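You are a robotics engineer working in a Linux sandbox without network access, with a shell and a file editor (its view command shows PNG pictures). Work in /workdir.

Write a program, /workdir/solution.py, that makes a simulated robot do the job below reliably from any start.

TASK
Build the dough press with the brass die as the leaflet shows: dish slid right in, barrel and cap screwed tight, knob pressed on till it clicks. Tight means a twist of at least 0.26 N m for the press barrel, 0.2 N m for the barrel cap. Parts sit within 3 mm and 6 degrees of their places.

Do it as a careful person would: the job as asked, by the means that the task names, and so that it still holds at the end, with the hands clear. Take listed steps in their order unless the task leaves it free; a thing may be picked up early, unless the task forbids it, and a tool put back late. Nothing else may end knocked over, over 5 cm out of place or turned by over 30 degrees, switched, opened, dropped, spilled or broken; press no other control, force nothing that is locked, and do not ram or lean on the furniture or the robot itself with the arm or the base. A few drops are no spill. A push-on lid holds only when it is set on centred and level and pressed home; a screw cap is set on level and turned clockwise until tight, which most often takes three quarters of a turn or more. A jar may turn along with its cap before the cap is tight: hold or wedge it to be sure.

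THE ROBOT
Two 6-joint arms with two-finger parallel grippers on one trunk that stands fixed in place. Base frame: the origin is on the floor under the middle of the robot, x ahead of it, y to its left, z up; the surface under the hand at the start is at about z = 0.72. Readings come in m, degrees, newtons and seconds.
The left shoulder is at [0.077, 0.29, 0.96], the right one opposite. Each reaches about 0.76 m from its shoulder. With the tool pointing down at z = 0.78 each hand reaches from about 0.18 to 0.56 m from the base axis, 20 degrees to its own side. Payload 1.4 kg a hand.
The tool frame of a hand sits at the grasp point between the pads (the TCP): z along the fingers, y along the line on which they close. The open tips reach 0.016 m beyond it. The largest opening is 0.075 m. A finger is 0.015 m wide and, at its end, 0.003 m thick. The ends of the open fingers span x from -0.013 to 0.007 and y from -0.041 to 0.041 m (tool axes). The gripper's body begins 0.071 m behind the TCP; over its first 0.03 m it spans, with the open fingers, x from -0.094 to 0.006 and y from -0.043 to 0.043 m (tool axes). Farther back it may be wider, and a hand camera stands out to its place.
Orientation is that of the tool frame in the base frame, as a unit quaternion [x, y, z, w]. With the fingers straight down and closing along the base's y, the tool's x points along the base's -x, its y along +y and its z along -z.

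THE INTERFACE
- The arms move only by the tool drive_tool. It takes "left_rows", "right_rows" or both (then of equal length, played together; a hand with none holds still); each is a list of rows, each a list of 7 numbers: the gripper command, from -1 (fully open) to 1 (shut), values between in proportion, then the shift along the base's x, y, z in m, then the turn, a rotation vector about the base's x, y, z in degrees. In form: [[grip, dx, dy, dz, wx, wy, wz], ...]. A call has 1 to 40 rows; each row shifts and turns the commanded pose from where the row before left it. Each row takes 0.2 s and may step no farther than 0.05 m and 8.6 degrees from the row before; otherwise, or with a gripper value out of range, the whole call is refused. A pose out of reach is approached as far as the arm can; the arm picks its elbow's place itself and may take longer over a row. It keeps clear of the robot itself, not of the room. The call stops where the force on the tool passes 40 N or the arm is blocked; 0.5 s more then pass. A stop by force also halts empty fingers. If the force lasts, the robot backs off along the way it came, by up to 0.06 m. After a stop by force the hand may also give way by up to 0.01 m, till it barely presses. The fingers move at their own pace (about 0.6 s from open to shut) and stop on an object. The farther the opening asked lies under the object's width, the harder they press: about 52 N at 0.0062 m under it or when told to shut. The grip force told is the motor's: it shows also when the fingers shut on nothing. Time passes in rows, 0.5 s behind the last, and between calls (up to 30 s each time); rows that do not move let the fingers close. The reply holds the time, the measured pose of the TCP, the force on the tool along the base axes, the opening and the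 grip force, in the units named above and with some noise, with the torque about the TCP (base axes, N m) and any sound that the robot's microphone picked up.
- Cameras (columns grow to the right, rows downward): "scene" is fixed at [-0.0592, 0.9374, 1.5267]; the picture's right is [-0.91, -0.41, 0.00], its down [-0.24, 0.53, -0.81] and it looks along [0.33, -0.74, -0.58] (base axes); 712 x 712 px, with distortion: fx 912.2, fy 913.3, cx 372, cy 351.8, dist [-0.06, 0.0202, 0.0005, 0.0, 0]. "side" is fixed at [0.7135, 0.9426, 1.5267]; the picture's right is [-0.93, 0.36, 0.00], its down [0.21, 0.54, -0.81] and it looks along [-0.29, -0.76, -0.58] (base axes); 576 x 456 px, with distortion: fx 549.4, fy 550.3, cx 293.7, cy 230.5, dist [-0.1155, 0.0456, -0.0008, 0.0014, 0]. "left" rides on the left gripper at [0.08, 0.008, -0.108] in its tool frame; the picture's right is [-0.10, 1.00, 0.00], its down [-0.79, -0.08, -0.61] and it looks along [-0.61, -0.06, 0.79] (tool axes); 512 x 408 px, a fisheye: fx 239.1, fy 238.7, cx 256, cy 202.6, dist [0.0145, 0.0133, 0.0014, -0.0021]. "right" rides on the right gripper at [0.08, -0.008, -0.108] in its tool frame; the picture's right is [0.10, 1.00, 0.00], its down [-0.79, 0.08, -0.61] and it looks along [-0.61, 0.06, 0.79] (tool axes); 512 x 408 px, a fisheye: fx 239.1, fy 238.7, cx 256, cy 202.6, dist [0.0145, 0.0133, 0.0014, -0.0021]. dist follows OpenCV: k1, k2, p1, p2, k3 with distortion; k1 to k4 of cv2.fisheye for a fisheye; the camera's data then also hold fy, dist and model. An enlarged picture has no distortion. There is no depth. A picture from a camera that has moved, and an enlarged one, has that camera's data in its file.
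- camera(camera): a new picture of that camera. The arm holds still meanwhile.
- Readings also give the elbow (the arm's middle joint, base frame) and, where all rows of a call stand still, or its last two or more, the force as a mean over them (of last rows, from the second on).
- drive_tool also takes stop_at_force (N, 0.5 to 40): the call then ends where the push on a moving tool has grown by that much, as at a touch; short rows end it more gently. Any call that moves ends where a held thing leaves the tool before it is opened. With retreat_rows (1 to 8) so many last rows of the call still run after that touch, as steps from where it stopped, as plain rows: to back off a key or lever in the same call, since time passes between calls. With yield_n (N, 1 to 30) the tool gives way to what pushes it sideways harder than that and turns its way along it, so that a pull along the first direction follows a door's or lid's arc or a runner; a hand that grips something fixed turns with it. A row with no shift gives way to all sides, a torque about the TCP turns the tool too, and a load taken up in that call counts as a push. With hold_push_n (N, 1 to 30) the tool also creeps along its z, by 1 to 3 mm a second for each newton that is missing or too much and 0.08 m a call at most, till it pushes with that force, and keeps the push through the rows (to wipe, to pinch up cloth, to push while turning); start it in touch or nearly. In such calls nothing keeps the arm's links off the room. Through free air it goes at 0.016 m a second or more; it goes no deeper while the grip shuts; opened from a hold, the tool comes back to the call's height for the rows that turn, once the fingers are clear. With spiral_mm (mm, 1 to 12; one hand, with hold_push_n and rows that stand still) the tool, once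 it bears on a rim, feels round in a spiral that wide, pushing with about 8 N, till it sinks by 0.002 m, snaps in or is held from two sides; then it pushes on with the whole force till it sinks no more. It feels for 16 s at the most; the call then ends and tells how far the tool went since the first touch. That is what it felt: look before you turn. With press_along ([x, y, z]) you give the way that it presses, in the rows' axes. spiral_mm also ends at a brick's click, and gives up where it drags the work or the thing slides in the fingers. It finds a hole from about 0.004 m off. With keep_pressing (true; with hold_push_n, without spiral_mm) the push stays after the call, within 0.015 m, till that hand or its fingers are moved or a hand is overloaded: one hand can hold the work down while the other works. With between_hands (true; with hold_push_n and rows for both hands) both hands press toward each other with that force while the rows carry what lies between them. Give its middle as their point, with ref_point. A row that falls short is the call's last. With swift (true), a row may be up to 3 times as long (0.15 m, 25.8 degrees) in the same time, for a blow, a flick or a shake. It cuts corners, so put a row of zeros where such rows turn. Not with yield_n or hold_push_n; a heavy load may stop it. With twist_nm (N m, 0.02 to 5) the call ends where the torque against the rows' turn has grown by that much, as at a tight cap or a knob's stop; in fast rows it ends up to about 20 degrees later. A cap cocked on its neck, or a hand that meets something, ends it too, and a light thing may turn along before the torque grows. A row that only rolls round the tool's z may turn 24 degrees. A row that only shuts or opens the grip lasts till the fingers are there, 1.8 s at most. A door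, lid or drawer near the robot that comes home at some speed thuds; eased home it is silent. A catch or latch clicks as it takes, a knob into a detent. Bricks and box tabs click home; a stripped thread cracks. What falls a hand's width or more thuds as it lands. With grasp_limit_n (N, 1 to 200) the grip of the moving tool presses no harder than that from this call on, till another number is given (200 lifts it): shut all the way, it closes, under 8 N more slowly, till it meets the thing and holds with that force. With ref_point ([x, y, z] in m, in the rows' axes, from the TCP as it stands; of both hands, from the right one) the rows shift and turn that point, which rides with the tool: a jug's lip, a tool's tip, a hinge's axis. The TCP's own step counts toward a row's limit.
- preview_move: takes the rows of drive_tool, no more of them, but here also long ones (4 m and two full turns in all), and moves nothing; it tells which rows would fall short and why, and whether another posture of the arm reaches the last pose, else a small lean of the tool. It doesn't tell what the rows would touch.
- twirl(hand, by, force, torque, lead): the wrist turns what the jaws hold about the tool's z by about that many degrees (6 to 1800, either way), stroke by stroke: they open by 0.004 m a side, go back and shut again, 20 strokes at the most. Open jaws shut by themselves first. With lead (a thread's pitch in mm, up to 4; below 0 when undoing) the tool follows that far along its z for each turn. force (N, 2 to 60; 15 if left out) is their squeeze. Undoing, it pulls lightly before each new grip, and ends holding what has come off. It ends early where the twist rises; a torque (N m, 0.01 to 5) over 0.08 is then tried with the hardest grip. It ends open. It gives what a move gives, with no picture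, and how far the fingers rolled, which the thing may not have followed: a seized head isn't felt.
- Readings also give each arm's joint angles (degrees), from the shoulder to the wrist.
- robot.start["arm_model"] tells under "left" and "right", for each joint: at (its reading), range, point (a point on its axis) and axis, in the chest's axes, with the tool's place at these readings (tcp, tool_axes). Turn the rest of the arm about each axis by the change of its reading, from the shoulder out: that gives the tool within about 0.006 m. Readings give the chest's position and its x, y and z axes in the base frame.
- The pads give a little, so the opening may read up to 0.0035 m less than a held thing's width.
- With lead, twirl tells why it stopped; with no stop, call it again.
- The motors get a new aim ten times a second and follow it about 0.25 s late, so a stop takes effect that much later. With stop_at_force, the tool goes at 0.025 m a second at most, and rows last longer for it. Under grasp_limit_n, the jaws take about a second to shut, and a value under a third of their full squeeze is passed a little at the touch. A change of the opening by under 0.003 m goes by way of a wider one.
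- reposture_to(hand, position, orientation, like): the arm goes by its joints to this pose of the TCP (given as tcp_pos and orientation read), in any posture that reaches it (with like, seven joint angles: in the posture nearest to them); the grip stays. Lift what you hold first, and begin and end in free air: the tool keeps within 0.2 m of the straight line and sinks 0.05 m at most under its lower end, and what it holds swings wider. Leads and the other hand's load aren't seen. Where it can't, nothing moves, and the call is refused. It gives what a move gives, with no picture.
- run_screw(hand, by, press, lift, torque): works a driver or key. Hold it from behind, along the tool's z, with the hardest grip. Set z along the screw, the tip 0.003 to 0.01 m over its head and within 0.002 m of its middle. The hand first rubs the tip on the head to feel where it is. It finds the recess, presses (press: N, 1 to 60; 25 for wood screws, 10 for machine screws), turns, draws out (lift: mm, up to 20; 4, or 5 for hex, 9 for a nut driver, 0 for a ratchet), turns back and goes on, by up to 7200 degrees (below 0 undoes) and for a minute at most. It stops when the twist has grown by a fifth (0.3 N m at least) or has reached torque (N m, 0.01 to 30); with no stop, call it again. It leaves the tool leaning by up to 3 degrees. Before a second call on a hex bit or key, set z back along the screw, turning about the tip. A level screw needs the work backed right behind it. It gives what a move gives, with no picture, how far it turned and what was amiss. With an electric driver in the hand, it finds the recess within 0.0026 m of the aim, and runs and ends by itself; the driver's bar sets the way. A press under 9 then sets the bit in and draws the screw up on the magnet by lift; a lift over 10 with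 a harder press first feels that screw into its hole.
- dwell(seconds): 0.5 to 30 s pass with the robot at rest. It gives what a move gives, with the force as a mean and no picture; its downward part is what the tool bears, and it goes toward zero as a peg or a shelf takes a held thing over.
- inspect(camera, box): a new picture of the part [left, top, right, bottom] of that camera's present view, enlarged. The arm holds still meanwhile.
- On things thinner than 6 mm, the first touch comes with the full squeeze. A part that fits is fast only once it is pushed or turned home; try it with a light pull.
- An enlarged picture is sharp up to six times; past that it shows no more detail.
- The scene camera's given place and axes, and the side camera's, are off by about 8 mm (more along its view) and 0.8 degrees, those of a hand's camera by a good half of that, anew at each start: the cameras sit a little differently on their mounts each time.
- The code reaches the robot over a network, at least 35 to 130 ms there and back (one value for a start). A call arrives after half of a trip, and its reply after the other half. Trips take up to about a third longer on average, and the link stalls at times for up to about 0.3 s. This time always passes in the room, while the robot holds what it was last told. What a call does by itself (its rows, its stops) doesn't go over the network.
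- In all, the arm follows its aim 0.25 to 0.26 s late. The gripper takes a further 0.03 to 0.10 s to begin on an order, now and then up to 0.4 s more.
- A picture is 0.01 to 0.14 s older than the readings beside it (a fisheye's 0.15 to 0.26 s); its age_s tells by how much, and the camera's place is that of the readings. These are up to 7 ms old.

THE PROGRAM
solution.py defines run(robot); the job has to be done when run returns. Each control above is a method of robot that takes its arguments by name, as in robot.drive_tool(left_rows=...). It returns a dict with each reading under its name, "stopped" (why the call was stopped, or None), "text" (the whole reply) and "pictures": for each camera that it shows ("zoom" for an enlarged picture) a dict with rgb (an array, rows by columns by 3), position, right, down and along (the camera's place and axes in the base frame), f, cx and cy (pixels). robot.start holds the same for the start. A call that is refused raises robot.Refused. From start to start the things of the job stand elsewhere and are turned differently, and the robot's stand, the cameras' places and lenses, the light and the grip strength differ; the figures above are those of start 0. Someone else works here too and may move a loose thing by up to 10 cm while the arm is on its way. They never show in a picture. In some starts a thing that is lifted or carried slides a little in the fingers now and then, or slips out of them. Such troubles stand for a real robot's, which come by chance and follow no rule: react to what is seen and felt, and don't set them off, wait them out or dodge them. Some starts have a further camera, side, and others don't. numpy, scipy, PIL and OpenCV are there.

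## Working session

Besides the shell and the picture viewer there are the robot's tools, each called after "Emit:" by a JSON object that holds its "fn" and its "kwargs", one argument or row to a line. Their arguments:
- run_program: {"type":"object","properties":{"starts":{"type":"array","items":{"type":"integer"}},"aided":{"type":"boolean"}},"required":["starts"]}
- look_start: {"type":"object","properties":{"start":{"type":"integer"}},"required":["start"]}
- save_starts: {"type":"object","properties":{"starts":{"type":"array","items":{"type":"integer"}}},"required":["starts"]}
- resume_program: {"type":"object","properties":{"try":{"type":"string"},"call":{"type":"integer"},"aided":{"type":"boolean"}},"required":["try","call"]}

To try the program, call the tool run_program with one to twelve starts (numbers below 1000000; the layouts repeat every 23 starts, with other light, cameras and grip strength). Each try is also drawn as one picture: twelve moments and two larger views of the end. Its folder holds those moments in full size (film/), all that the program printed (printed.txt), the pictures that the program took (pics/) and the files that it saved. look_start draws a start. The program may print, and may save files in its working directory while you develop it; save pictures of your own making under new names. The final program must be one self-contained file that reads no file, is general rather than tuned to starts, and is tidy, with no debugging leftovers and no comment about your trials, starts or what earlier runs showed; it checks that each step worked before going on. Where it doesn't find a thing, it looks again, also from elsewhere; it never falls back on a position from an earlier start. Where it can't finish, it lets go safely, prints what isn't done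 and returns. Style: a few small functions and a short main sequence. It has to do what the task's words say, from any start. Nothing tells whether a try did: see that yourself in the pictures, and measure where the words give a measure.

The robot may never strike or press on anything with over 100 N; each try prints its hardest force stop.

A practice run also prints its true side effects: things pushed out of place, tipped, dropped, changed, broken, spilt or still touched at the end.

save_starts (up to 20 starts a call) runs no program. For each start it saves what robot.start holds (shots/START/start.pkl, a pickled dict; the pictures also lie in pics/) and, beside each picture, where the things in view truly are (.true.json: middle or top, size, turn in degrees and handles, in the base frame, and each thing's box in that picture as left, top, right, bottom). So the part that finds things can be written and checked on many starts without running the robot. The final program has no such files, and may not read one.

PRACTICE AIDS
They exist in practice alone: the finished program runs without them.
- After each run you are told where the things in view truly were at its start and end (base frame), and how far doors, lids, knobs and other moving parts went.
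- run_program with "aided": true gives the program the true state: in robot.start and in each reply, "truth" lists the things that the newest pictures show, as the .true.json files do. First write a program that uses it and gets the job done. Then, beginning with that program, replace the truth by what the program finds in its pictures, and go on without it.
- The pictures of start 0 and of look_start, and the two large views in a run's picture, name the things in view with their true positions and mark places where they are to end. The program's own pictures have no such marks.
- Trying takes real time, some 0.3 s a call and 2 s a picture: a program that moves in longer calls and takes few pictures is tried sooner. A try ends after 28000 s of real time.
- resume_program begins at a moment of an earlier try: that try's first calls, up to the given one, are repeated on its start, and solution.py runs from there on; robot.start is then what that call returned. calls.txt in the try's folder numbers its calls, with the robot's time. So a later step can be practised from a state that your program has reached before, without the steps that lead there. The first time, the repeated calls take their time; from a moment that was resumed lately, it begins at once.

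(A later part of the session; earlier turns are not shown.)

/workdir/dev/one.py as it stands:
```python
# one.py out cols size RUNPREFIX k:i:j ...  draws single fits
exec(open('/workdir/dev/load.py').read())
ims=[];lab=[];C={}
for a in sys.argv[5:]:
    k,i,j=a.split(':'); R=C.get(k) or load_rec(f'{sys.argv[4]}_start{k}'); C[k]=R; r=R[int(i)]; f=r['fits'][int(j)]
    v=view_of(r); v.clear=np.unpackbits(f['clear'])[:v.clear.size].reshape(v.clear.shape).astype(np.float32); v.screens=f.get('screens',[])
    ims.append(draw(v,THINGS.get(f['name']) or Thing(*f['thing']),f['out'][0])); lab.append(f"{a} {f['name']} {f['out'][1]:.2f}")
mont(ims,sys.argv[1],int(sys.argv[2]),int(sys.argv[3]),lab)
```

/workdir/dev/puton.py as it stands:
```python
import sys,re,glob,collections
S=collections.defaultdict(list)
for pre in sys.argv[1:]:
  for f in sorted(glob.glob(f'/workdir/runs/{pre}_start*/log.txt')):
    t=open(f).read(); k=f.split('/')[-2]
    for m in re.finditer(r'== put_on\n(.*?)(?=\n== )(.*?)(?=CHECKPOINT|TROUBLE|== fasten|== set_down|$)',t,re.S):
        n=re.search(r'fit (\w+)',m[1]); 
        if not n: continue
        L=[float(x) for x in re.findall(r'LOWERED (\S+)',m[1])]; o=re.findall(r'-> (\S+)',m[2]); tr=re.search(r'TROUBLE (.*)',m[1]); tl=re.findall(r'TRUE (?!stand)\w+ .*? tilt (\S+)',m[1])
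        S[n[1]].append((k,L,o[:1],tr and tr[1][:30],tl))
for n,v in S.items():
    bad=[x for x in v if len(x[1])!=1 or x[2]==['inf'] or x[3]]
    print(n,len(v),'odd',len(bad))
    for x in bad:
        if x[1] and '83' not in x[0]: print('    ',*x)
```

Emit:
{"fn": "run_program", "kwargs": {
  "starts": [83,89,87,90,1,17,4,3],
  "aided": true
}}

```text
start 83: the program ran to its end; ended at 412 s after 267 calls; force stops 0; side effects: none; picture: runs/026_start83/film.png
truly, at the start (base frame, m): press stand middle [0.522, 0.0, 0.762], turned -82.0 degrees; catch dish middle [0.478, -0.321, 0.729], turned -71.0 degrees; stick die middle [0.445, 0.148, 0.726], turned 126.0 degrees; press gasket middle [0.511, 0.252, 0.734], turned -92.0 degrees; press plunger middle [0.533, -0.13, 0.787], turned 85.0 degrees; press barrel middle [0.579, 0.124, 0.774], turned -9.0 degrees; barrel cap middle [0.41, -0.167, 0.728], turned 73.0 degrees; palm knob middle [0.58, 0.238, 0.732], turned -176.0 degrees; noodle die middle [0.44, 0.295, 0.726], turned -90.0 degrees; gasket rest middle [0.511, 0.252, 0.726], turned -92.0 degrees; blue tray left inner wall middle [0.52, -0.438, 0.721], turned to 0.0 degrees (shut 90.0, open 0.0); blue tray left front ear middle [0.431, -0.491, 0.721], turned to 0.0 degrees (shut 90.0, open 0.0); blue tray left wall top middle [0.52, -0.465, 0.721], turned to 0.0 degrees (shut 90.0, open 0.0); blue tray left outer wall middle [0.52, -0.493, 0.721], turned to 0.0 degrees (shut 90.0, open 0.0); leaflet middle [0.75, -0.058, 0.853], turned -96.0 degrees
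truly, at the end (base frame, m): press stand middle [0.522, 0.0, 0.762], turned -82.0 degrees; catch dish middle [0.509, -0.001, 0.741], turned 98.0 degrees; stick die middle [0.528, 0.0, 0.808], turned 124.0 degrees; press gasket middle [0.528, 0.0, 0.807], turned -130.0 degrees; press plunger middle [0.533, -0.13, 0.787], turned 85.0 degrees; press barrel middle [0.579, 0.124, 0.774], turned -9.0 degrees; barrel cap middle [0.41, -0.167, 0.728], turned 73.0 degrees; palm knob middle [0.58, 0.238, 0.732], turned -176.0 degrees; blue tray left front ear middle [0.431, -0.491, 0.721], turned to 0.0 degrees (shut 90.0, open 0.0); noodle die middle [0.44, 0.295, 0.726], turned -90.0 degrees; blue tray left inner wall middle [0.52, -0.438, 0.721], turned to 0.0 degrees (shut 90.0, open 0.0); blue tray left wall top middle [0.52, -0.465, 0.721], turned to 0.0 degrees (shut 90.0, open 0.0); blue tray left outer wall middle [0.52, -0.493, 0.721], turned to 0.0 degrees (shut 90.0, open 0.0); gasket rest middle [0.511, 0.252, 0.726], turned -92.0 degrees; blue tray front wall middle [0.429, -0.62, 0.721], turned to 0.0 degrees (shut 90.0, open 0.0); blue tray middle [0.52, -0.62, 0.721], turned -90.0 degrees
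truly, parts that move: blue tray left inner wall turns from 90 (shut) to 0 (open) degrees: 0 at the start, 0 to 0 on the way, 0 at the end; blue tray left front ear turns from 90 (shut) to 0 (open) degrees: 0 at the start, 0 to 0 on the way, 0 at the end; blue tray left wall top turns from 90 (shut) to 0 (open) degrees: 0 at the start, 0 to 0 on the way, 0 at the end; blue tray left outer wall turns from 90 (shut) to 0 (open) degrees: 0 at the start, 0 to 0 on the way, 0 at the end; blue tray front wall turns from 90 (shut) to 0 (open) degrees: 0 at the start, 0 to 0 on the way, 0 at the end; blue tray left back ear turns from 90 (shut) to 0 (open) degrees: 0 at the start, 0 to 0 on the way, 0 at the end; blue tray back wall turns from 90 (shut) to 0 (open) degrees: 0 at the start, 0 to 0 on the way, 0 at the end

start 89: the program ran to its end; ended at 607 s after 401 calls; force stops 0; side effects: none; picture: runs/026_start89/film.png
truly, at the start (base frame, m): press stand middle [0.416, -0.017, 0.762], turned -72.0 degrees; catch dish middle [0.358, -0.335, 0.729], turned 26.0 degrees; stick die middle [0.432, 0.128, 0.726], turned -108.0 degrees; press gasket middle [0.334, 0.156, 0.734], turned -104.0 degrees; press plunger middle [0.447, -0.21, 0.787], turned 8.0 degrees; press barrel middle [0.515, 0.125, 0.774], turned -121.0 degrees; barrel cap middle [0.337, -0.18, 0.728], turned 69.0 degrees; palm knob middle [0.515, 0.232, 0.732], turned 110.0 degrees; gasket rest middle [0.334, 0.156, 0.726], turned -104.0 degrees; noodle die middle [0.34, 0.245, 0.726], turned -90.0 degrees; leaflet middle [0.639, -0.168, 0.853], turned -93.0 degrees; egg middle [0.707, -0.203, 1.076], turned 17.0 degrees; side plate middle [0.715, -0.2, 1.06], turned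 90.0 degrees
truly, at the end (base frame, m): press stand middle [0.416, -0.017, 0.762], turned -72.0 degrees; catch dish middle [0.403, -0.02, 0.741], turned 108.0 degrees; stick die middle [0.42, -0.016, 0.808], turned -98.0 degrees; press gasket middle [0.421, -0.016, 0.807], turned -134.0 degrees; press plunger middle [0.447, -0.21, 0.787], turned 8.0 degrees; press barrel middle [0.515, 0.124, 0.774], turned -120.0 degrees; barrel cap middle [0.337, -0.18, 0.728], turned 69.0 degrees; palm knob middle [0.515, 0.232, 0.732], turned 110.0 degrees; noodle die middle [0.34, 0.245, 0.726], turned -90.0 degrees; blue tray left front ear middle [0.331, -0.541, 0.721], turned to 0.0 degrees (shut 90.0, open 0.0); blue tray left inner wall middle [0.42, -0.488, 0.721], turned to 0.0 degrees (shut 90.0, open 0.0); blue tray left wall top middle [0.42, -0.515, 0.721], turned to 0.0 degrees (shut 90.0, open 0.0); blue tray left outer wall middle [0.42, -0.543, 0.721], turned to 0.0 degrees (shut 90.0, open 0.0); gasket rest middle [0.334, 0.156, 0.726], turned -104.0 degrees; blue tray left back ear middle [0.509, -0.541, 0.721], turned to 0.0 degrees (shut 90.0, open 0.0); blue tray front wall middle [0.329, -0.67, 0.721], turned to 0.0 degrees (shut 90.0, open 0.0)
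truly, parts that move: blue tray left front ear turns from 90 (shut) to 0 (open) degrees: 0 at the start, 0 to 0 on the way, 0 at the end; blue tray left inner wall turns from 90 (shut) to 0 (open) degrees: 0 at the start, 0 to 0 on the way, 0 at the end; blue tray left wall top turns from 90 (shut) to 0 (open) degrees: 0 at the start, 0 to 0 on the way, 0 at the end; blue tray left outer wall turns from 90 (shut) to 0 (open) degrees: 0 at the start, 0 to 0 on the way, 0 at the end; blue tray left back ear turns from 90 (shut) to 0 (open) degrees: 0 at the start, 0 to 0 on the way, 0 at the end; blue tray front wall turns from 90 (shut) to 0 (open) degrees: 0 at the start, 0 to 0 on the way, 0 at the end

start 87: the program ran to its end; ended at 884 s after 708 calls; force stops 0; side effects: none; picture: runs/026_start87/film.png
truly, at the start (base frame, m): press stand middle [0.344, 0.07, 0.762], turned -83.0 degrees; catch dish middle [0.336, -0.256, 0.729], turned 12.0 degrees; stick die middle [0.361, 0.195, 0.726], turned -5.0 degrees; press gasket middle [0.344, 0.265, 0.734], turned -97.0 degrees; press plunger middle [0.383, -0.046, 0.787], turned -124.0 degrees; press barrel middle [0.45, 0.216, 0.774], turned -19.0 degrees; barrel cap middle [0.283, -0.089, 0.728], turned 158.0 degrees; palm knob middle [0.494, 0.32, 0.732], turned -116.0 degrees; gasket rest middle [0.344, 0.265, 0.726], turned -97.0 degrees; noodle die middle [0.29, 0.345, 0.726], turned -90.0 degrees; trivet middle [0.68, 0.27, 1.059], turned 90.0 degrees; leaflet middle [0.62, 0.001, 0.853], turned -93.0 degrees; egg middle [0.657, -0.103, 1.076], turned 17.0 degrees; blue tray left inner wall middle [0.37, -0.388, 0.721], turned to 0.0 degrees (shut 90.0, open 0.0);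 side plate middle [0.665, -0.1, 1.06], turned 90.0 degrees; blue tray left wall top middle [0.37, -0.415, 0.721], turned to 0.0 degrees (shut 90.0, open 0.0)
truly, at the end (base frame, m): press stand middle [0.344, 0.07, 0.762], turned -83.0 degrees; catch dish middle [0.331, 0.07, 0.741], turned 97.0 degrees; stick die middle [0.363, 0.195, 0.726], turned -91.0 degrees; press gasket middle [0.363, 0.194, 0.722], turned -177.0 degrees; press plunger middle [0.383, -0.046, 0.787], turned -124.0 degrees; press barrel middle [0.45, 0.216, 0.774], turned -19.0 degrees; barrel cap middle [0.283, -0.089, 0.728], turned 158.0 degrees; palm knob middle [0.494, 0.32, 0.732], turned -116.0 degrees; noodle die middle [0.29, 0.345, 0.726], turned -90.0 degrees; blue tray left front ear middle [0.281, -0.441, 0.721], turned to 0.0 degrees (shut 90.0, open 0.0); gasket rest middle [0.344, 0.265, 0.726], turned -97.0 degrees; blue tray left inner wall middle [0.37, -0.388, 0.721], turned to 0.0 degrees (shut 90.0, open 0.0); blue tray left wall top middle [0.37, -0.415, 0.721], turned to 0.0 degrees (shut 90.0, open 0.0); blue tray left outer wall middle [0.37, -0.443, 0.721], turned to 0.0 degrees (shut 90.0, open 0.0); blue tray left back ear middle [0.459, -0.441, 0.721], turned to 0.0 degrees (shut 90.0, open 0.0); blue tray front wall middle [0.279, -0.57, 0.721], turned to 0.0 degrees (shut 90.0, open 0.0)
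truly, parts that move: blue tray left inner wall turns from 90 (shut) to 0 (open) degrees: 0 at the start, 0 to 0 on the way, 0 at the end; blue tray left wall top turns from 90 (shut) to 0 (open) degrees: 0 at the start, 0 to 0 on the way, 0 at the end; blue tray left front ear turns from 90 (shut) to 0 (open) degrees: 0 at the start, 0 to 0 on the way, 0 at the end; blue tray left outer wall turns from 90 (shut) to 0 (open) degrees: 0 at the start, 0 to 0 on the way, 0 at the end; blue tray left back ear turns from 90 (shut) to 0 (open) degrees: 0 at the start, 0 to 0 on the way, 0 at the end; blue tray front wall turns from 90 (shut) to 0 (open) degrees: 0 at the start, 0 to 0 on the way, 0 at the end
                                                   ~~~~~^^^^^^^^^^^^^
  File "solution.py", line 1293, in place
    search(bench, [name])
    ~~~~~~^^^^^^^^^^^^^^^
  File "solution.py", line 1076, in search
    raise Trouble(f'the {name} cannot be found')
<run_path>.Trouble: the die cannot be found

start 90: the program ran to its end; ended at 341 s after 233 calls; force stops 0; side effects: none; picture: runs/026_start90/film.png
truly, at the start (base frame, m): press stand middle [0.472, 0.022, 0.762], turned -90.0 degrees; catch dish middle [0.426, -0.283, 0.729], turned -41.0 degrees; stick die middle [0.423, 0.139, 0.726], turned 28.0 degrees; press gasket middle [0.465, 0.281, 0.734], turned -64.0 degrees; press plunger middle [0.515, -0.117, 0.787], turned 94.0 degrees; press barrel middle [0.533, 0.17, 0.774], turned 170.0 degrees; barrel cap middle [0.4, -0.113, 0.728], turned 66.0 degrees; palm knob middle [0.607, 0.245, 0.732], turned 7.0 degrees; noodle die middle [0.39, 0.295, 0.726], turned -90.0 degrees; gasket rest middle [0.465, 0.281, 0.726],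 turned -64.0 degrees; blue tray left inner wall middle [0.47, -0.438, 0.721], turned to 0.0 degrees (shut 90.0, open 0.0); leaflet middle [0.688, -0.02, 0.853], turned -91.0 degrees; blue tray left front ear middle [0.381, -0.491, 0.721], turned to 0.0 degrees (shut 90.0, open 0.0)
truly, at the end (base frame, m): press stand middle [0.472, 0.022, 0.762], turned -90.0 degrees; catch dish middle [0.459, 0.023, 0.741], turned 90.0 degrees; stick die middle [0.478, 0.023, 0.808], turned 78.0 degrees; press gasket middle [0.478, 0.023, 0.807], turned -116.0 degrees; press plunger middle [0.515, -0.117, 0.787], turned 94.0 degrees; press barrel middle [0.533, 0.17, 0.774], turned 170.0 degrees; barrel cap middle [0.4, -0.113, 0.728], turned 66.0 degrees; palm knob middle [0.607, 0.245, 0.732], turned 7.0 degrees; noodle die middle [0.39, 0.295, 0.726], turned -90.0 degrees; blue tray left front ear middle [0.381, -0.491, 0.721], turned to 0.0 degrees (shut 90.0, open 0.0); gasket rest middle [0.465, 0.281, 0.726], turned -64.0 degrees; blue tray left inner wall middle [0.47, -0.438, 0.721], turned to 0.0 degrees (shut 90.0, open 0.0); blue tray left wall top middle [0.47, -0.465, 0.721], turned to 0.0 degrees (shut 90.0, open 0.0); blue tray left outer wall middle [0.47, -0.493, 0.721], turned to 0.0 degrees (shut 90.0, open 0.0); blue tray front wall middle [0.379, -0.62, 0.721], turned to 0.0 degrees (shut 90.0, open 0.0); blue tray left back ear middle [0.559, -0.491, 0.721], turned to 0.0 degrees (shut 90.0, open 0.0)
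truly, parts that move: blue tray left inner wall turns from 90 (shut) to 0 (open) degrees: 0 at the start, 0 to 0 on the way, 0 at the end; blue tray left front ear turns from 90 (shut) to 0 (open) degrees: 0 at the start, 0 to 0 on the way, 0 at the end; blue tray left wall top turns from 90 (shut) to 0 (open) degrees: 0 at the start, 0 to 0 on the way, 0 at the end; blue tray left outer wall turns from 90 (shut) to 0 (open) degrees: 0 at the start, 0 to 0 on the way, 0 at the end; blue tray front wall turns from 90 (shut) to 0 (open) degrees: 0 at the start, 0 to 0 on the way, 0 at the end; blue tray left back ear turns from 90 (shut) to 0 (open) degrees: 0 at the start, 0 to 0 on the way, 0 at the end

start 1: the program ran to its end; ended at 436 s after 289 calls; force stops 0; side effects: none; picture: runs/026_start1/film.png
truly, at the start (base frame, m): press stand middle [0.489, 0.026, 0.762], turned 85.0 degrees; catch dish middle [0.495, -0.3, 0.729], turned -77.0 degrees; stick die middle [0.432, 0.138, 0.726], turned -20.0 degrees; press gasket middle [0.508, 0.229, 0.734], turned -96.0 degrees; press plunger middle [0.42, -0.09, 0.787], turned -95.0 degrees; press barrel middle [0.527, 0.142, 0.774], turned -97.0 degrees; barrel cap middle [0.445, -0.176, 0.728], turned -77.0 degrees; palm knob middle [0.687, 0.228, 0.732], turned 150.0 degrees; noodle die middle [0.44, 0.295, 0.726], turned -90.0 degrees; blue tray left inner wall middle [0.52, -0.438, 0.721], turned to 0.0 degrees (shut 90.0, open 0.0); blue tray left front ear middle [0.431, -0.491, 0.721], turned to 0.0 degrees (shut 90.0, open 0.0); blue tray left wall top middle [0.52, -0.465, 0.721], turned to 0.0 degrees (shut 90.0, open 0.0); gasket rest middle [0.508, 0.229, 0.726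], turned -96.0 degrees; blue tray left outer wall middle [0.52, -0.493, 0.721], turned to 0.0 degrees (shut 90.0, open 0.0); leaflet middle [0.755, -0.087, 0.853], turned -78.0 degrees
truly, at the end (base frame, m): press stand middle [0.489, 0.025, 0.762], turned 84.0 degrees; catch dish middle [0.503, 0.023, 0.741], turned 83.0 degrees; stick die middle [0.484, 0.025, 0.808], turned -132.0 degrees; press gasket middle [0.483, 0.026, 0.807], turned -110.0 degrees; press plunger middle [0.42, -0.09, 0.787], turned -95.0 degrees; press barrel middle [0.527, 0.142, 0.774], turned -97.0 degrees; barrel cap middle [0.445, -0.176, 0.728], turned -77.0 degrees; palm knob middle [0.687, 0.228, 0.732], turned 150.0 degrees; blue tray left front ear middle [0.431, -0.491, 0.721], turned to 0.0 degrees (shut 90.0, open 0.0); noodle die middle [0.44, 0.295, 0.726], turned -90.0 degrees; blue tray left inner wall middle [0.52, -0.438, 0.721], turned to 0.0 degrees (shut 90.0, open 0.0); blue tray left wall top middle [0.52, -0.465, 0.721], turned to 0.0 degrees (shut 90.0, open 0.0); blue tray left outer wall middle [0.52, -0.493, 0.721], turned to 0.0 degrees (shut 90.0, open 0.0); blue tray front wall middle [0.429, -0.62, 0.721], turned to 0.0 degrees (shut 90.0, open 0.0); gasket rest middle [0.508, 0.229, 0.726], turned -96.0 degrees; blue tray middle [0.52, -0.62, 0.721], turned -90.0 degrees
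truly, parts that move: blue tray left inner wall turns from 90 (shut) to 0 (open) degrees: 0 at the start, 0 to 0 on the way, 0 at the end; blue tray left front ear turns from 90 (shut) to 0 (open) degrees: 0 at the start, 0 to 0 on the way, 0 at the end; blue tray left wall top turns from 90 (shut) to 0 (open) degrees: 0 at the start, 0 to 0 on the way, 0 at the end; blue tray left outer wall turns from 90 (shut) to 0 (open) degrees: 0 at the start, 0 to 0 on the way, 0 at the end; blue tray front wall turns from 90 (shut) to 0 (open) degrees: 0 at the start, 0 to 0 on the way, 0 at the end; blue tray left back ear turns from 90 (shut) to 0 (open) degrees: 0 at the start, 0 to 0 on the way, 0 at the end

start 17: the program ran to its end; ended at 907 s after 722 calls; force stops 0; side effects: none; picture: runs/026_start17/film.png
truly, at the start (base frame, m): press stand middle [0.376, -0.011, 0.762], turned 103.0 degrees; catch dish middle [0.339, -0.331, 0.729], turned -162.0 degrees; stick die middle [0.281, 0.127, 0.726], turned -177.0 degrees; press gasket middle [0.323, 0.219, 0.734], turned -92.0 degrees; press plunger middle [0.38, -0.179, 0.787], turned 80.0 degrees; press barrel middle [0.387, 0.119, 0.774], turned -84.0 degrees; barrel cap middle [0.299, -0.2, 0.728], turned -166.0 degrees; palm knob middle [0.414, 0.248, 0.732], turned -9.0 degrees; gasket rest middle [0.323, 0.219, 0.726], turned -92.0 degrees; egg middle [0.657, -0.153, 1.076], turned 17.0 degrees; noodle die middle [0.29, 0.295, 0.726], turned -90.0 degrees; side plate middle [0.665, -0.15, 1.06], turned 90.0 degrees; blue tray left inner wall middle [0.37, -0.438, 0.721], turned to 0.0 degrees (shut 90.0, open 0.0); blue tray left wall top middle [0.37, -0.465, 0.721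], turned to 0.0 degrees (shut 90.0, open 0.0); leaflet middle [0.597, -0.051, 0.853], turned -87.0 degrees; blue tray left front ear middle [0.281, -0.491, 0.721], turned to 0.0 degrees (shut 90.0, open 0.0)
truly, at the end (base frame, m): press stand middle [0.376, -0.011, 0.762], turned 102.0 degrees; catch dish middle [0.389, -0.009, 0.741], turned -78.0 degrees; stick die middle [0.281, 0.133, 0.726], turned -127.0 degrees; press gasket middle [0.28, 0.133, 0.729], turned 180.0 degrees; press plunger middle [0.38, -0.179, 0.787], turned 80.0 degrees; press barrel middle [0.387, 0.119, 0.774], turned -84.0 degrees; barrel cap middle [0.299, -0.2, 0.728], turned -166.0 degrees; palm knob middle [0.414, 0.248, 0.732], turned -9.0 degrees; noodle die middle [0.29, 0.295, 0.726], turned -90.0 degrees; blue tray left inner wall middle [0.37, -0.438, 0.721], turned to 0.0 degrees (shut 90.0, open 0.0); gasket rest middle [0.323, 0.219, 0.726], turned -92.0 degrees; blue tray left front ear middle [0.281, -0.491, 0.721], turned to 0.0 degrees (shut 90.0, open 0.0); blue tray left wall top middle [0.37, -0.465, 0.721], turned to 0.0 degrees (shut 90.0, open 0.0); blue tray left outer wall middle [0.37, -0.493, 0.721], turned to 0.0 degrees (shut 90.0, open 0.0); blue tray left back ear middle [0.459, -0.491, 0.721], turned to 0.0 degrees (shut 90.0, open 0.0); blue tray front wall middle [0.279, -0.62, 0.721], turned to 0.0 degrees (shut 90.0, open 0.0)
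truly, parts that move: blue tray left inner wall turns from 90 (shut) to 0 (open) degrees: 0 at the start, 0 to 0 on the way, 0 at the end; blue tray left wall top turns from 90 (shut) to 0 (open) degrees: 0 at the start, 0 to 0 on the way, 0 at the end; blue tray left front ear turns from 90 (shut) to 0 (open) degrees: 0 at the start, 0 to 0 on the way, 0 at the end; blue tray left outer wall turns from 90 (shut) to 0 (open) degrees: 0 at the start, 0 to 0 on the way, 0 at the end; blue tray left back ear turns from 90 (shut) to 0 (open) degrees: 0 at the start, 0 to 0 on the way, 0 at the end; blue tray front wall turns from 90 (shut) to 0 (open) degrees: 0 at the start, 0 to 0 on the way, 0 at the end
                                                   ~~~~~^^^^^^^^^^^^^
  File "solution.py", line 1293, in place
    search(bench, [name])
    ~~~~~~^^^^^^^^^^^^^^^
  File "solution.py", line 1076, in search
    raise Trouble(f'the {name} cannot be found')
<run_path>.Trouble: the die cannot be found

start 4: the program ran to its end; ended at 585 s after 396 calls; force stops 0; side effects: none; picture: runs/026_start4/film.png
truly, at the start (base frame, m): press stand middle [0.56, -0.03, 0.762], turned -90.0 degrees; catch dish middle [0.578, -0.276, 0.729], turned 124.0 degrees; stick die middle [0.475, 0.088, 0.726], turned -36.0 degrees; press gasket middle [0.564, 0.192, 0.734], turned -84.0 degrees; press plunger middle [0.465, -0.36, 0.787], turned -109.0 degrees; press barrel middle [0.633, 0.093, 0.774], turned -59.0 degrees; barrel cap middle [0.469, -0.158, 0.728], turned -71.0 degrees; palm knob middle [0.556, 0.289, 0.732], turned -92.0 degrees; noodle die middle [0.49, 0.245, 0.726], turned -90.0 degrees; gasket rest middle [0.564, 0.192, 0.726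], turned -84.0 degrees
truly, at the end (base frame, m): press stand middle [0.56, -0.03, 0.762], turned -90.0 degrees; catch dish middle [0.546, -0.029, 0.741], turned 89.0 degrees; stick die middle [0.565, -0.031, 0.808], turned -48.0 degrees; press gasket middle [0.532, 0.074, 0.722], turned -131.0 degrees; press plunger middle [0.465, -0.36, 0.787], turned -109.0 degrees; press barrel middle [0.633, 0.093, 0.774], turned -59.0 degrees; barrel cap middle [0.469, -0.158, 0.728], turned -71.0 degrees; palm knob middle [0.556, 0.289, 0.732], turned -92.0 degrees; blue tray left inner wall middle [0.57, -0.488, 0.721], turned to 0.0 degrees (shut 90.0, open 0.0); blue tray left wall top middle [0.57, -0.515, 0.721], turned to 0.0 degrees (shut 90.0, open 0.0); blue tray left outer wall middle [0.57, -0.543, 0.721], turned to 0.0 degrees (shut 90.0, open 0.0); blue tray left front ear middle [0.481, -0.541, 0.721], turned to 0.0 degrees (shut 90.0, open 0.0); blue tray left back ear middle [0.659, -0.541, 0.721], turned to 0.0 degrees (shut 90.0, open 0.0); blue tray middle [0.57, -0.67, 0.721], turned -90.0 degrees; blue tray front wall middle [0.479, -0.67, 0.721], turned to 0.0 degrees (shut 90.0, open 0.0); blue tray back wall middle [0.661, -0.67, 0.721], turned to 0.0 degrees (shut 90.0, open 0.0)
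truly, parts that move: blue tray left front ear turns from 90 (shut) to 0 (open) degrees: 0 at the start, 0 to 0 on the way, 0 at the end; blue tray left inner wall turns from 90 (shut) to 0 (open) degrees: 0 at the start, 0 to 0 on the way, 0 at the end; blue tray left wall top turns from 90 (shut) to 0 (open) degrees: 0 at the start, 0 to 0 on the way, 0 at the end; blue tray left outer wall turns from 90 (shut) to 0 (open) degrees: 0 at the start, 0 to 0 on the way, 0 at the end; blue tray front wall turns from 90 (shut) to 0 (open) degrees: 0 at the start, 0 to 0 on the way, 0 at the end; blue tray left back ear turns from 90 (shut) to 0 (open) degrees: 0 at the start, 0 to 0 on the way, 0 at the end; blue tray back wall turns from 90 (shut) to 0 (open) degrees: 0 at the start, 0 to 0 on the way, 0 at the end
  File "solution.py", line 916, in plan_round
    return cheapest(plans, name)
  File "solution.py", line 1531, in cheapest
    return _cheap(plans,name)
  File "solution.py", line 864, in cheapest
    raise Trouble(f'no hand can get at the {name}')
<run_path>.Trouble: no hand can get at the gasket

start 3: the program ran to its end; ended at 858 s after 723 calls; force stops 0; side effects: none; picture: runs/026_start3/film.png
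truly, at the start (base frame, m): press stand middle [0.457, 0.019, 0.762], turned 4.0 degrees; catch dish middle [0.376, -0.319, 0.729], turned -55.0 degrees; stick die middle [0.325, 0.117, 0.726], turned 149.0 degrees; press gasket middle [0.327, 0.21, 0.734], turned -56.0 degrees; press plunger middle [0.338, 0.024, 0.787], turned 117.0 degrees; press barrel middle [0.491, 0.17, 0.774], turned 72.0 degrees; barrel cap middle [0.395, -0.128, 0.728], turned 7.0 degrees; palm knob middle [0.448, 0.277, 0.732], turned 71.0 degrees; gasket rest middle [0.327, 0.21, 0.726], turned -56.0 degrees; noodle die middle [0.34, 0.295, 0.726], turned -90.0 degrees; leaflet middle [0.671, -0.061, 0.853], turned -84.0 degrees; blue tray left inner wall middle [0.42, -0.438, 0.721], turned to 0.0 degrees (shut 90.0, open 0.0); egg middle [0.707, -0.153, 1.076], turned 17.0 degrees; side plate middle [0.715, -0.15, 1.06], turned 90.0 degrees; blue tray left wall top middle [0.42, -0.465, 0.721], turned to 0.0 degrees (shut 90.0, open 0.0); trivet middle [0.73, 0.22, 1.059], turned 90.0 degrees
truly, at the end (base frame, m): press stand middle [0.457, 0.019, 0.762], turned 4.0 degrees; catch dish middle [0.457, 0.005, 0.741], turned 4.0 degrees; stick die middle [0.326, 0.118, 0.726], turned 153.0 degrees; press gasket middle [0.325, 0.118, 0.722], turned -102.0 degrees; press plunger middle [0.338, 0.024, 0.787], turned 117.0 degrees; press barrel middle [0.491, 0.17, 0.774], turned 72.0 degrees; barrel cap middle [0.395, -0.128, 0.728], turned 7.0 degrees; palm knob middle [0.448, 0.277, 0.732], turned 71.0 degrees; noodle die middle [0.34, 0.295, 0.726], turned -90.0 degrees; blue tray left front ear middle [0.331, -0.491, 0.721], turned to 0.0 degrees (shut 90.0, open 0.0); gasket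 rest middle [0.327, 0.21, 0.726], turned -56.0 degrees; blue tray left inner wall middle [0.42, -0.438, 0.721], turned to 0.0 degrees (shut 90.0, open 0.0); blue tray left wall top middle [0.42, -0.465, 0.721], turned to 0.0 degrees (shut 90.0, open 0.0); blue tray left outer wall middle [0.42, -0.493, 0.721], turned to 0.0 degrees (shut 90.0, open 0.0); blue tray left back ear middle [0.509, -0.491, 0.721], turned to 0.0 degrees (shut 90.0, open 0.0); blue tray front wall middle [0.329, -0.62, 0.721], turned to 0.0 degrees (shut 90.0, open 0.0)
truly, parts that move: blue tray left inner wall turns from 90 (shut) to 0 (open) degrees: 0 at the start, 0 to 0 on the way, 0 at the end; blue tray left wall top turns from 90 (shut) to 0 (open) degrees: 0 at the start, 0 to 0 on the way, 0 at the end; blue tray left front ear turns from 90 (shut) to 0 (open) degrees: 0 at the start, 0 to 0 on the way, 0 at the end; blue tray left outer wall turns from 90 (shut) to 0 (open) degrees: 0 at the start, 0 to 0 on the way, 0 at the end; blue tray front wall turns from 90 (shut) to 0 (open) degrees: 0 at the start, 0 to 0 on the way, 0 at the end; blue tray left back ear turns from 90 (shut) to 0 (open) degrees: 0 at the start, 0 to 0 on the way, 0 at the end
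                                                   ~~~~~^^^^^^^^^^^^^
  File "solution.py", line 1293, in place
    search(bench, [name])
    ~~~~~~^^^^^^^^^^^^^^^
  File "solution.py", line 1076, in search
    raise Trouble(f'the {name} cannot be found')
<run_path>.Trouble: the die cannot be found
```

```bash
cd /workdir && python3 dev/puton.py 026; grep -h -c STEAL runs/026_start*/log.txt | tr '\n' ' '; ls -d runs/026*; for s in 1 83 89 90; do echo "--- $s"; python3 dev/sq.py 026_start$s "plan_round die" 60 | grep -E "AIM|L[-0-9]|TROUBLE|STEAL|over_seat" | sed 's/<[^>]*>//g' | cut -c1-200; done; echo; python3 dev/sq.py 026_start4 "plan_round die" 34 | cut -c1-250
```

```text
die 14 odd 5
     026_start1 [1.8] ['inf'] None ['3']
     026_start89 [2.2, 0.8] ['-0.1'] None ['4']
     026_start90 [1.8] ['inf'] None ['1']
gasket 11 odd 7
     026_start89 [1.8] ['inf'] None ['14']
0 1 1 1 0 1 1 0 runs/026_start1
runs/026_start17
runs/026_start3
runs/026_start4
runs/026_start83
runs/026_start87
runs/026_start89
runs/026_start90
--- 1
AIM [2.6 1.2]
== put_on    ; L1.8 |sta [489,25,762] y84 t0 |die [488,24,810] y-48 t3
== over_seat die  ; -> inf
TROUBLE the die does not lie in its place
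== over_seat die  ; -> inf
AIM [0 0]
TROUBLE the die does not sit in the fingers as it should
== set_down; cost table 2.3; L-2.5
AIM [0 0]
== put_on    ; L-0.2 |sta [489,25,762] y84 t0 |die [484,25,808] y-133 t0
== over_seat die  ; -> 0.2
AIM [-2.9 -1.1]
== put_on    ; L3.2 |sta [489,25,762] y84 t0 |gas [483,26,811] y-110 t1
== over_seat gasket  ; -> -0.2
--- 83
AIM [2.6 0.1]
== put_on    ; L2.4  ; L1.2 |sta [522,0,762] y-82 t0 |die [530,-2,811] y114 t1
== over_seat die  ; -> inf
TROUBLE the die does not lie in its place
== over_seat die  ; -> inf
TROUBLE the die is not between the fingers
== over_seat die  ; -> inf
AIM [0 0]
== put_on    ; L0.3 |sta [522,0,762] y-82 t0 |die [528,0,809] y124 t1
== over_seat die  ; -> 0.0
AIM [0.8 -2.4]
== put_on    ; L3.0 |sta [522,0,762] y-82 t0 |gas [528,0,810] y-130 t7
== over_seat gasket  ; -> 0.6
--- 89
AIM [3.2 0.4]
== put_on    ; L2.2  ; L0.8 |sta [416,-17,762] y-72 t0 |die [422,-17,809] y-145 t4
== over_seat die  ; -> -0.1
== STEAL
== set_down; cost table 1.7; L-5.3
AIM [-2.2 0.6]
TROUBLE the die is not where it was
== set_down; cost table 5.7; L3.1
== over_seat die   ; -> inf
AIM [0 0]
== put_on    ; L-1.1 |sta [416,-17,762] y-72 t0 |die [421,-15,808] y-98 t0
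== over_seat die  ; -> -0.1
TROUBLE the gasket is not between the fingers
== over_seat gasket   ; -> inf
AIM [0 0]
SLID gasket [4 0 -1 0 2 0]  ; L1.8 |sta [416,-17,762] y-72 t0 |gas [424,-18,812] y-127 t14
== over_seat gasket   ; -> inf
TROUBLE the gasket does not lie in its place
== over_seat gasket   ; -> inf
AIM [0 0]
== put_on    ; L-0.9 |sta [416,-17,762] y-72 t0 |gas [421,-16,807] y-134 t0
== over_seat gasket  ; -> 0.3
--- 90
AIM [-0.7 -2.2]
== put_on    ; L1.8 |sta [472,22,762] y-90 t0 |die [477,19,811] y38 t1
== over_seat die  ; -> inf
TROUBLE the die does not lie in its place
== over_seat die  ; -> inf
AIM [0 0]
== put_on    ; L-0.9 |sta [472,22,762] y-90 t0 |die [478,22,808] y78 t1
== over_seat die  ; -> 0.4
AIM [0.7 2]
== put_on    ; L1.3 |sta [472,22,762] y-90 t0 |gas [478,23,810] y-116 t0
== over_seat gasket  ; -> 0.3

== plan_round die; cost die 4.6; -> ['left', 'lean 35 yaw -26', -6]
== take die <36 die .94 e[-4.2 -5.2 -2.9]> <37 die .85 e[-4.5 -5.4 -2.5]>
AIM [-1.2 2.9]
== put_on <38 die .89 e[-0.1 -3 -1.2]> <38 press .84 m[0.8 -4.1 -2.3]> <39 die .97 e[-0.1 .7 .5]> <39 press .86 m[0 .5 .3]>; L0.3 |sta [560,-30,762] y-90 t0 |die [566,-30,809] y-42 t0
== over_seat die <40 die .80 e[0.7 2.1 .3]> <40 press .89 m[1.2 1.9 .3]>; -> 0.1
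CHECKPOINT die call 161
== STEAL
== plan_round die; cost die 6.4; -> ['right', 'lean 35 yaw 117', 0]
== take die <41 die .84 e[-1.9 1.3 0]> <42 die .95 e[-1.7 1.7 -0.2]>
== set_down; cost table 0.9; L4.0
== plan_round gasket; cost gasket 4.9; -> ['left', 'lean 35 yaw 10', -41]
== take gasket <43 gasket .95 e[-8.8 .8 -1.9]> <44 gasket .98 e[-8.6 2.9 -1.6]>
AIM [-1.5 1.5]
== put_on <45 gasket .97 e[-1.4 -2.6 -0.6]> <45 press .86 m[-1.5 -2.2 -0.7]>
TROUBLE the die is not where it was
== clear_hands
== set_down; cost table 1.0; L0.2
== over_seat die <47 die .00 e[86.5 -118.9 82.4]> <47 die .00 e[86.1 -119.1 82.8]> <47 die .00 e[87.5 -118.2 81.5]>; -> inf
== survey ['die'] <49 die .00 e[262.8 -68.1 -0.7]> <49 die .00 e[263.3 -68.8 -0.6]> <50 die .00 e[183.5 75.6 -1]> <50 die .00 e[183.8 74.4 -1.4]> <51 die .00 e[298.3 -52.2 -1.3]> <51 die .00 e[299.1 -52.5 -0.9]>
== survey ['die'] <53 die .00 e[112.8 -245.4 -1]> <53 die .00 e[114.1 -246 -1.2]> <54 die .00 e[184.4 -174.5 -0.4]> <54 die .00 e[184.4 -174.5 -0.4]> <55 die .00 e[145.4 -273.5 -0.4]> <55 die .00 e[145.4 -273.5 -0.4]>
== survey ['die'] <57 die .00 e[161.4 70.8 -0.5]> <57 die .00 e[161.8 71.3 -0.8]> <58 die .00 e[116.1 61.3 -0.7]> <58 die .00 e[115.5 62.5 -1.2]> <59 die .00 e[-230.7 139.8 -0.4]> <59 die .00 e[-231.9 138.5 -0.2]>
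== survey ['die'] <61 die .00 e[129.4 -271.6 -0.8]> <61 die .00 e[129.8 -271.6 -1.2]> <62 die .00 e[114.9 -230.6 -0.4]> <62 die .00 e[115.2 -233.9 -1.7]> <63 die .00 e[154.7 -223.7 -1]> <63 die .00 e[154.7 -225.2 -1.5]>
== survey ['die'] <65 die .00 e[257.7 140.9 -1.3]> <65 die .00 e[256.9 138.9 -1.9]> <66 die .00 e[270.2 190.6 .2]> <66 die .00 e[270.7 191 .2]> <67 die .00 e[228.4 171.4 .3]> <67 die .00 e[227.7 170.2 .8]>
== survey ['die'] <69 die .00 e[224.4 -430.9 -0.1]> <69 die .00 e[224.7 -431.2 -0.9]> <70 die .00 e[231.7 -390.7 .3]> <70 die .00 e[232.4 -390.6 1.2]> <71 die .00 e[232 -415.3 -17.9]> <71 die .00 e[231.8 -414.6 -18.1]>
== survey ['die'] <73 die .00 e[7.4 -146 -0.5]> <73 die .00 e[8.2 -145.8 1]> <74 die .00 e[38.4 -119.5 -0.4]> <74 die .00 e[38.4 -119.5 -0.4]> <75 die .00 e[35.4 -173.5 -0.4]> <75 die .00 e[35.4 -173.5 -0.4]>
== survey ['die'] <77 die .00 e[15.1 -95.9 -0.1]> <77 die .00 e[14.9 -98.4 0]> <78 die .74 e[-27.9 -29 20.4]> <78 die .79 e[-30.5 -32.3 23.3]>
== plan_round die; cost die 4.6; -> ['left', 'lean 35 yaw -31', -1]
== take die <79 die .57 e[-15.2 2.7 7.4]>
TROUBLE the die has been moved
== clear_hands
== plan_round die; cost die 4.6; -> ['left', 'lean 35 yaw -26', -6]
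== take die <80 die .84 e[-4.7 .9 -0.3]> <81 die .81 e[-5.1 .6 -0.2]>
AIM [0 0]
== put_on <82 die .91 e[0.5 .3 1.4]> <82 press .85 m[0.6 .3 .2]> <83 die .97 e[0 .9 .2]> <83 press .89 m[0 .3 .3]>; L-0.8 |sta [560,-30,762] y-90 t0 |die [565,-31,808] y-48 t0
```

```bash
cd /workdir && python3 dev/sq.py 026_start4 "pic 83>over_seat" 1 >/dev/null; python3 dev/sq.py 026_start4 "<83 die" 14 | cut -c1-250;  python3 dev/sq.py 026_start1 "plan_round die>plan_round die" 8 | cut -c1-250; python3 dev/sq.py 026_start83 "plan_round die>plan_round die" 12 -v | cut -c1-150;  python3 dev/sq.py 026_start89 "STEAL>put_on>put_on>plan_round gasket" 12 -v | cut -c1-150; python3 dev/one.py /tmp/a.png 4 400 026 4:78:1 4:79:0 1:45:0 1:46:0
```

```text
== put_on <82 die .91 e[0.5 .3 1.4]> <82 press .85 m[0.6 .3 .2]> <83 die .97 e[0 .9 .2]> <83 press .89 m[0 .3 .3]>; L-0.8 |sta [560,-30,762] y-90 t0 |die [565,-31,808] y-48 t0
== over_seat die <84 die .83 e[0.1 .7 -0.1]> <84 press .89 m[-0.1 .3 0]>; -> 0.3
CHECKPOINT die call 287
== plan_round gasket; cost gasket 4.3; -> ['left', 'lean 35 yaw 15', -6]
== take gasket <85 gasket .92 e[-4.4 -0.8 -0.9]> <86 gasket .94 e[-5.2 -0.9 -1.1]>
AIM [0 0]
== put_on <87 gasket .44 e[7 -5.5 -6.8]> <88 gasket .49 e[10.2 -6.8 -5.8]>
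TROUBLE the gasket does not sit in the fingers as it should
== clear_hands
== set_down; cost table 1.0; L-0.4
== plan_round gasket; cost gasket 4.3; -> ['left', 'lean 35 yaw 21', -6]
== take gasket <89 gasket .91 e[-5.3 -2.8 -1.5]> <90 gasket .35 e[-50.9 13.7 12.6]>
TROUBLE the gasket is not where it was
== clear_hands
== plan_round die; cost die 4.2; -> ['left', 'lean 20 yaw -116', 0]
== take die <42 die .89 e[1.4 1.3 4.6]> <43 die .92 e[1 .8 4.7]>
AIM [0 0]
== put_on <44 die .32 e[-0.1 2.6 5.3]> <45 die .47 e[0.3 2.5 4.9]>
TROUBLE the die does not sit in the fingers as it should
== clear_hands
== set_down; cost table 2.3; L-2.5
== plan_round die; cost die 3.3; -> ['left', 'lean 25 yaw -25', -29]
== plan_round die; cost die 5.3; -> ['left', 'lean 30 yaw 39', 10]
== take die
#178 r n16 p [303,-381,967] F [0.0,0.3,-0.6] T [-0.01,-0.01,-0.03] gap 75.0 0.0
#179 l n18 p [513,21,869] F [-0.8,1.2,-0.1] T [0.02,0.03,0.03] gap 61.8 0.0
pic 43 die 0.92 moved [-0.3 -3.1 0.7 -0.1 -0.1 -0.5] err [0.2 -3.5 5.7]
#181 l n7 p [522,6,833] F [-1.0,2.5,0.6] T [0.05,0.04,0.0] gap 61.8 0.0
#182 l n3 p [522,5,833] F [0.1,-0.1,0.3] T [0.0,0.01,0.0] gap 61.8 0.1
#183 l n3 p [522,6,833] F [1.0,0.1,-0.6] T [0.04,0.02,0.02] gap 61.8 0.0
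#184 l n3 p [521,7,831] F [1.8,-0.7,-0.4] T [0.04,0.03,0.03] gap 61.8 0.0
#185 l n3 p [521,7,831] F [-0.1,-0.6,-0.8] T [0.0,0.0,0.04] gap 61.8 0.0
#186 l n3 p [521,7,831] F [0.9,0.7,-0.8] T [-0.04,-0.04,-0.01] gap 61.8 0.1
#187 l n3 p [521,7,833] F [-0.5,-0.1,0.1] T [0.01,-0.03,0.02] gap 61.8 0.1
== plan_round gasket; cost gasket 3.4; -> ['left', 'lean 30 yaw -19', -37]
== take gasket
#289 r n16 p [292,-393,974] F [-0.4,0.1,-1.1] T [-0.01,0.01,-0.03] gap 54.3 0.1
#290 l n14 p [426,116,795] F [-1.6,1.0,0.3] T [0.03,0.05,-0.05] gap 72.0 0.1
pic 70 gasket 0.95 moved [0.2 -0.1 -2.1 0.4 0.2 0] err [-5.8 0.9 -3.3]
#292 l n7 p [436,113,758] F [-0.7,-0.1,1.2] T [-0.05,-0.01,-0.02] gap 72.0 0.0
pic 71 gasket 0.93 moved [-0.2 -0.8 0.2 0.5 0.2 0] err [-5.9 0.1 -3.1]
#294 l n4 p [439,113,745] F [-1.4,0.2,2.9] T [0.12,0.02,0.03] gap 72.0 0.0
#295 l n3 p [439,114,745] F [-3.1,0.7,5.8] T [0.13,0.04,0.11] gap 72.0 0.2
#296 l n3 p [439,113,745] F [-4.4,1.7,5.8] T [-0.23,0.03,-0.07] gap 71.6 0.0
#297 l n3 p [439,113,745] F [-6.3,2.7,7.8] T [-0.21,0.03,-0.11] gap 71.6 0.1
#298 l n3 p [439,113,745] F [-6.3,4.1,10.3] T [-0.26,0.09,-0.13] gap 71.6 0.2
```

```bash
cd /workdir && python3 dev/one.py /tmp/a.png 4 400 026 4:78:1 4:86:0 4:87:0 4:88:0 4:90:0 1:43:0 1:45:0 83:44:0; python3 dev/sq.py 026_start4 "<83 die" 1 >/dev/null;  python3 dev/sq.py 026_start4 "CHECKPOINT die call 287" 50 -v | cut -c1-130 | sed 's/ T \[[^]]*\]//; s/ gap / g/' | grep -v " h[-0-9]"; python3 dev/sq.py 026_start83 "plan_round die>plan_round die" 22 -v | cut -c1-150 | tail -10
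```

```text
CHECKPOINT die call 287
== plan_round gasket; cost gasket 4.3; -> ['left', 'lean 35 yaw 15', -6]
== take gasket
#288 l n8 p [452,91,791] F [1.1,-0.7,0.2] g71.9 0.0
pic 85 gasket 0.92 moved [-2.2 3.9 0 0 -0.1 0] err [-4.4 -0.8 -0.9]
#290 l n7 p [463,91,760] F [-0.9,-0.6,-0.6] g71.9 0.1
#291 l n3 p [463,91,757] F [-1.3,0.7,1.2] g71.9 0.0
pic 86 gasket 0.94 moved [-0.8 -0.1 -0.3 0.1 -0.1 0] err [-5.2 -0.9 -1.1]
#293 l n4 p [465,90,744] F [-2.2,0.8,2.5] g71.9 0.1
#294 l n3 p [465,89,743] F [-2.7,2.3,4.2] g71.9 0.1
#295 l n3 p [465,89,743] F [-4.9,1.7,5.3] g71.9 0.0
#296 l n3 p [465,89,743] F [-5.7,4.3,6.9] g71.9 0.0
#297 l n3 p [465,90,743] F [-5.7,3.4,8.4] g71.9 0.0
#298 l n3 p [465,89,743] F [-6.4,3.4,9.7] g71.9 0.0
#299 l n3 p [465,89,743] F [-6.8,3.4,10.3] g71.9 0.0
#300 l n3 p [465,89,743] F [-6.7,3.7,10.4] g71.9 0.1
#301 l n3 {grasp_limit_n: 20} p [475,84,743] F [-2.9,1.4,6.4] g46.9 16.3
#302 l n6 p [469,87,759] F [0.6,-0.9,-0.6] g46.9 15.8
AIM [0 0]
== put_on
#303 l n11 p [560,-33,867] F [-3.0,1.9,0.4] g46.9 17.2
pic 87 gasket 0.44 moved [-3.2 1.5 -7 2.5 3.5 -0.1] err [7 -5.5 -6.8]
pic 88 gasket 0.49 moved [0 0.1 -6 -1.5 -1.9 0] err [10.2 -6.8 -5.8]
TROUBLE the gasket does not sit in the fingers as it should
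== clear_hands
== set_down; cost table 1.0
#306 l n11 p [468,84,761] F [-0.5,0.4,1.1] g46.9 17.5
#315 l n2 p [471,87,744] F [0.2,0.7,2.6] g63.8 0.1
#316 l n9 p [456,95,785] F [0.9,-0.3,-0.7] g63.8 0.1
#317 l n20 p [443,103,922] F [0.5,-0.7,-0.8] g63.8 0.1
== plan_round gasket; cost gasket 4.3; -> ['left', 'lean 35 yaw 21', -6]
== take gasket
#318 l n8 p [458,93,797] F [0.2,0.2,0.2] g71.7 0.0
pic 89 gasket 0.91 moved [-10.5 5.7 -0.6 0 0 0] err [-5.3 -2.8 -1.5]
MOVED gasket [0.46, 0.09, 0.72] -131.0 @ 319 -> [0.53, 0.07, 0.72] -131.0 tilt 0 @ 320
#320 l n8 p [457,92,757] F [-1.3,-0.8,1.0] g71.7 0.1
#321 l n3 p [456,92,755] F [0.2,0.4,-0.3] g71.7 0.1
pic 90 gasket 0.35 moved [19.4 -3.5 14.1 3.2 7.6 -0.4] err [-50.9 13.7 12.6]
TROUBLE the gasket is not where it was
== clear_hands
#323 l n24 p [442,99,920] F [-0.6,0.1,-1.0] g71.7 0.0
#324 l n14 p [305,383,974] F [0.3,-0.3,-2.2] g71.7 0.1
pic 44 die 0.87 moved [0.3 0 0.4 0 0 0] err [0.6 -3.5 6.1]
#189 l n4 p [527,3,830] F [-1.0,1.1,0.8] T [-0.01,-0.01,-0.02] gap 61.8 0.1
#190 l n3 p [527,3,823] F [-0.4,-0.7,0.1] T [0.01,0.03,0.02] gap 61.8 0.1
#191 l n3 p [525,4,820] F [0.6,-0.2,0.0] T [0.01,0.01,0.02] gap 61.8 0.0
#192 l n3 {grasp_limit_n: 25} p [525,4,818] F [0.1,0.3,0.3] T [-0.02,-0.01,-0.08] gap 48.7 22.1
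#193 l n2 p [524,4,817] F [0.1,-0.3,-0.2] T [0.0,-0.02,0.02] gap 62.7 0.0
#194 l n9 p [512,14,862] F [1.0,-0.6,0.1] T [0.01,-0.04,0.01] gap 62.7 0.0
TROUBLE the die is not between the fingers
== clear_hands
#195 l n9 p [501,23,912] F [0.4,-1.3,0.3] T [-0.01,0.0,0.03] gap 62.7 0.0
```

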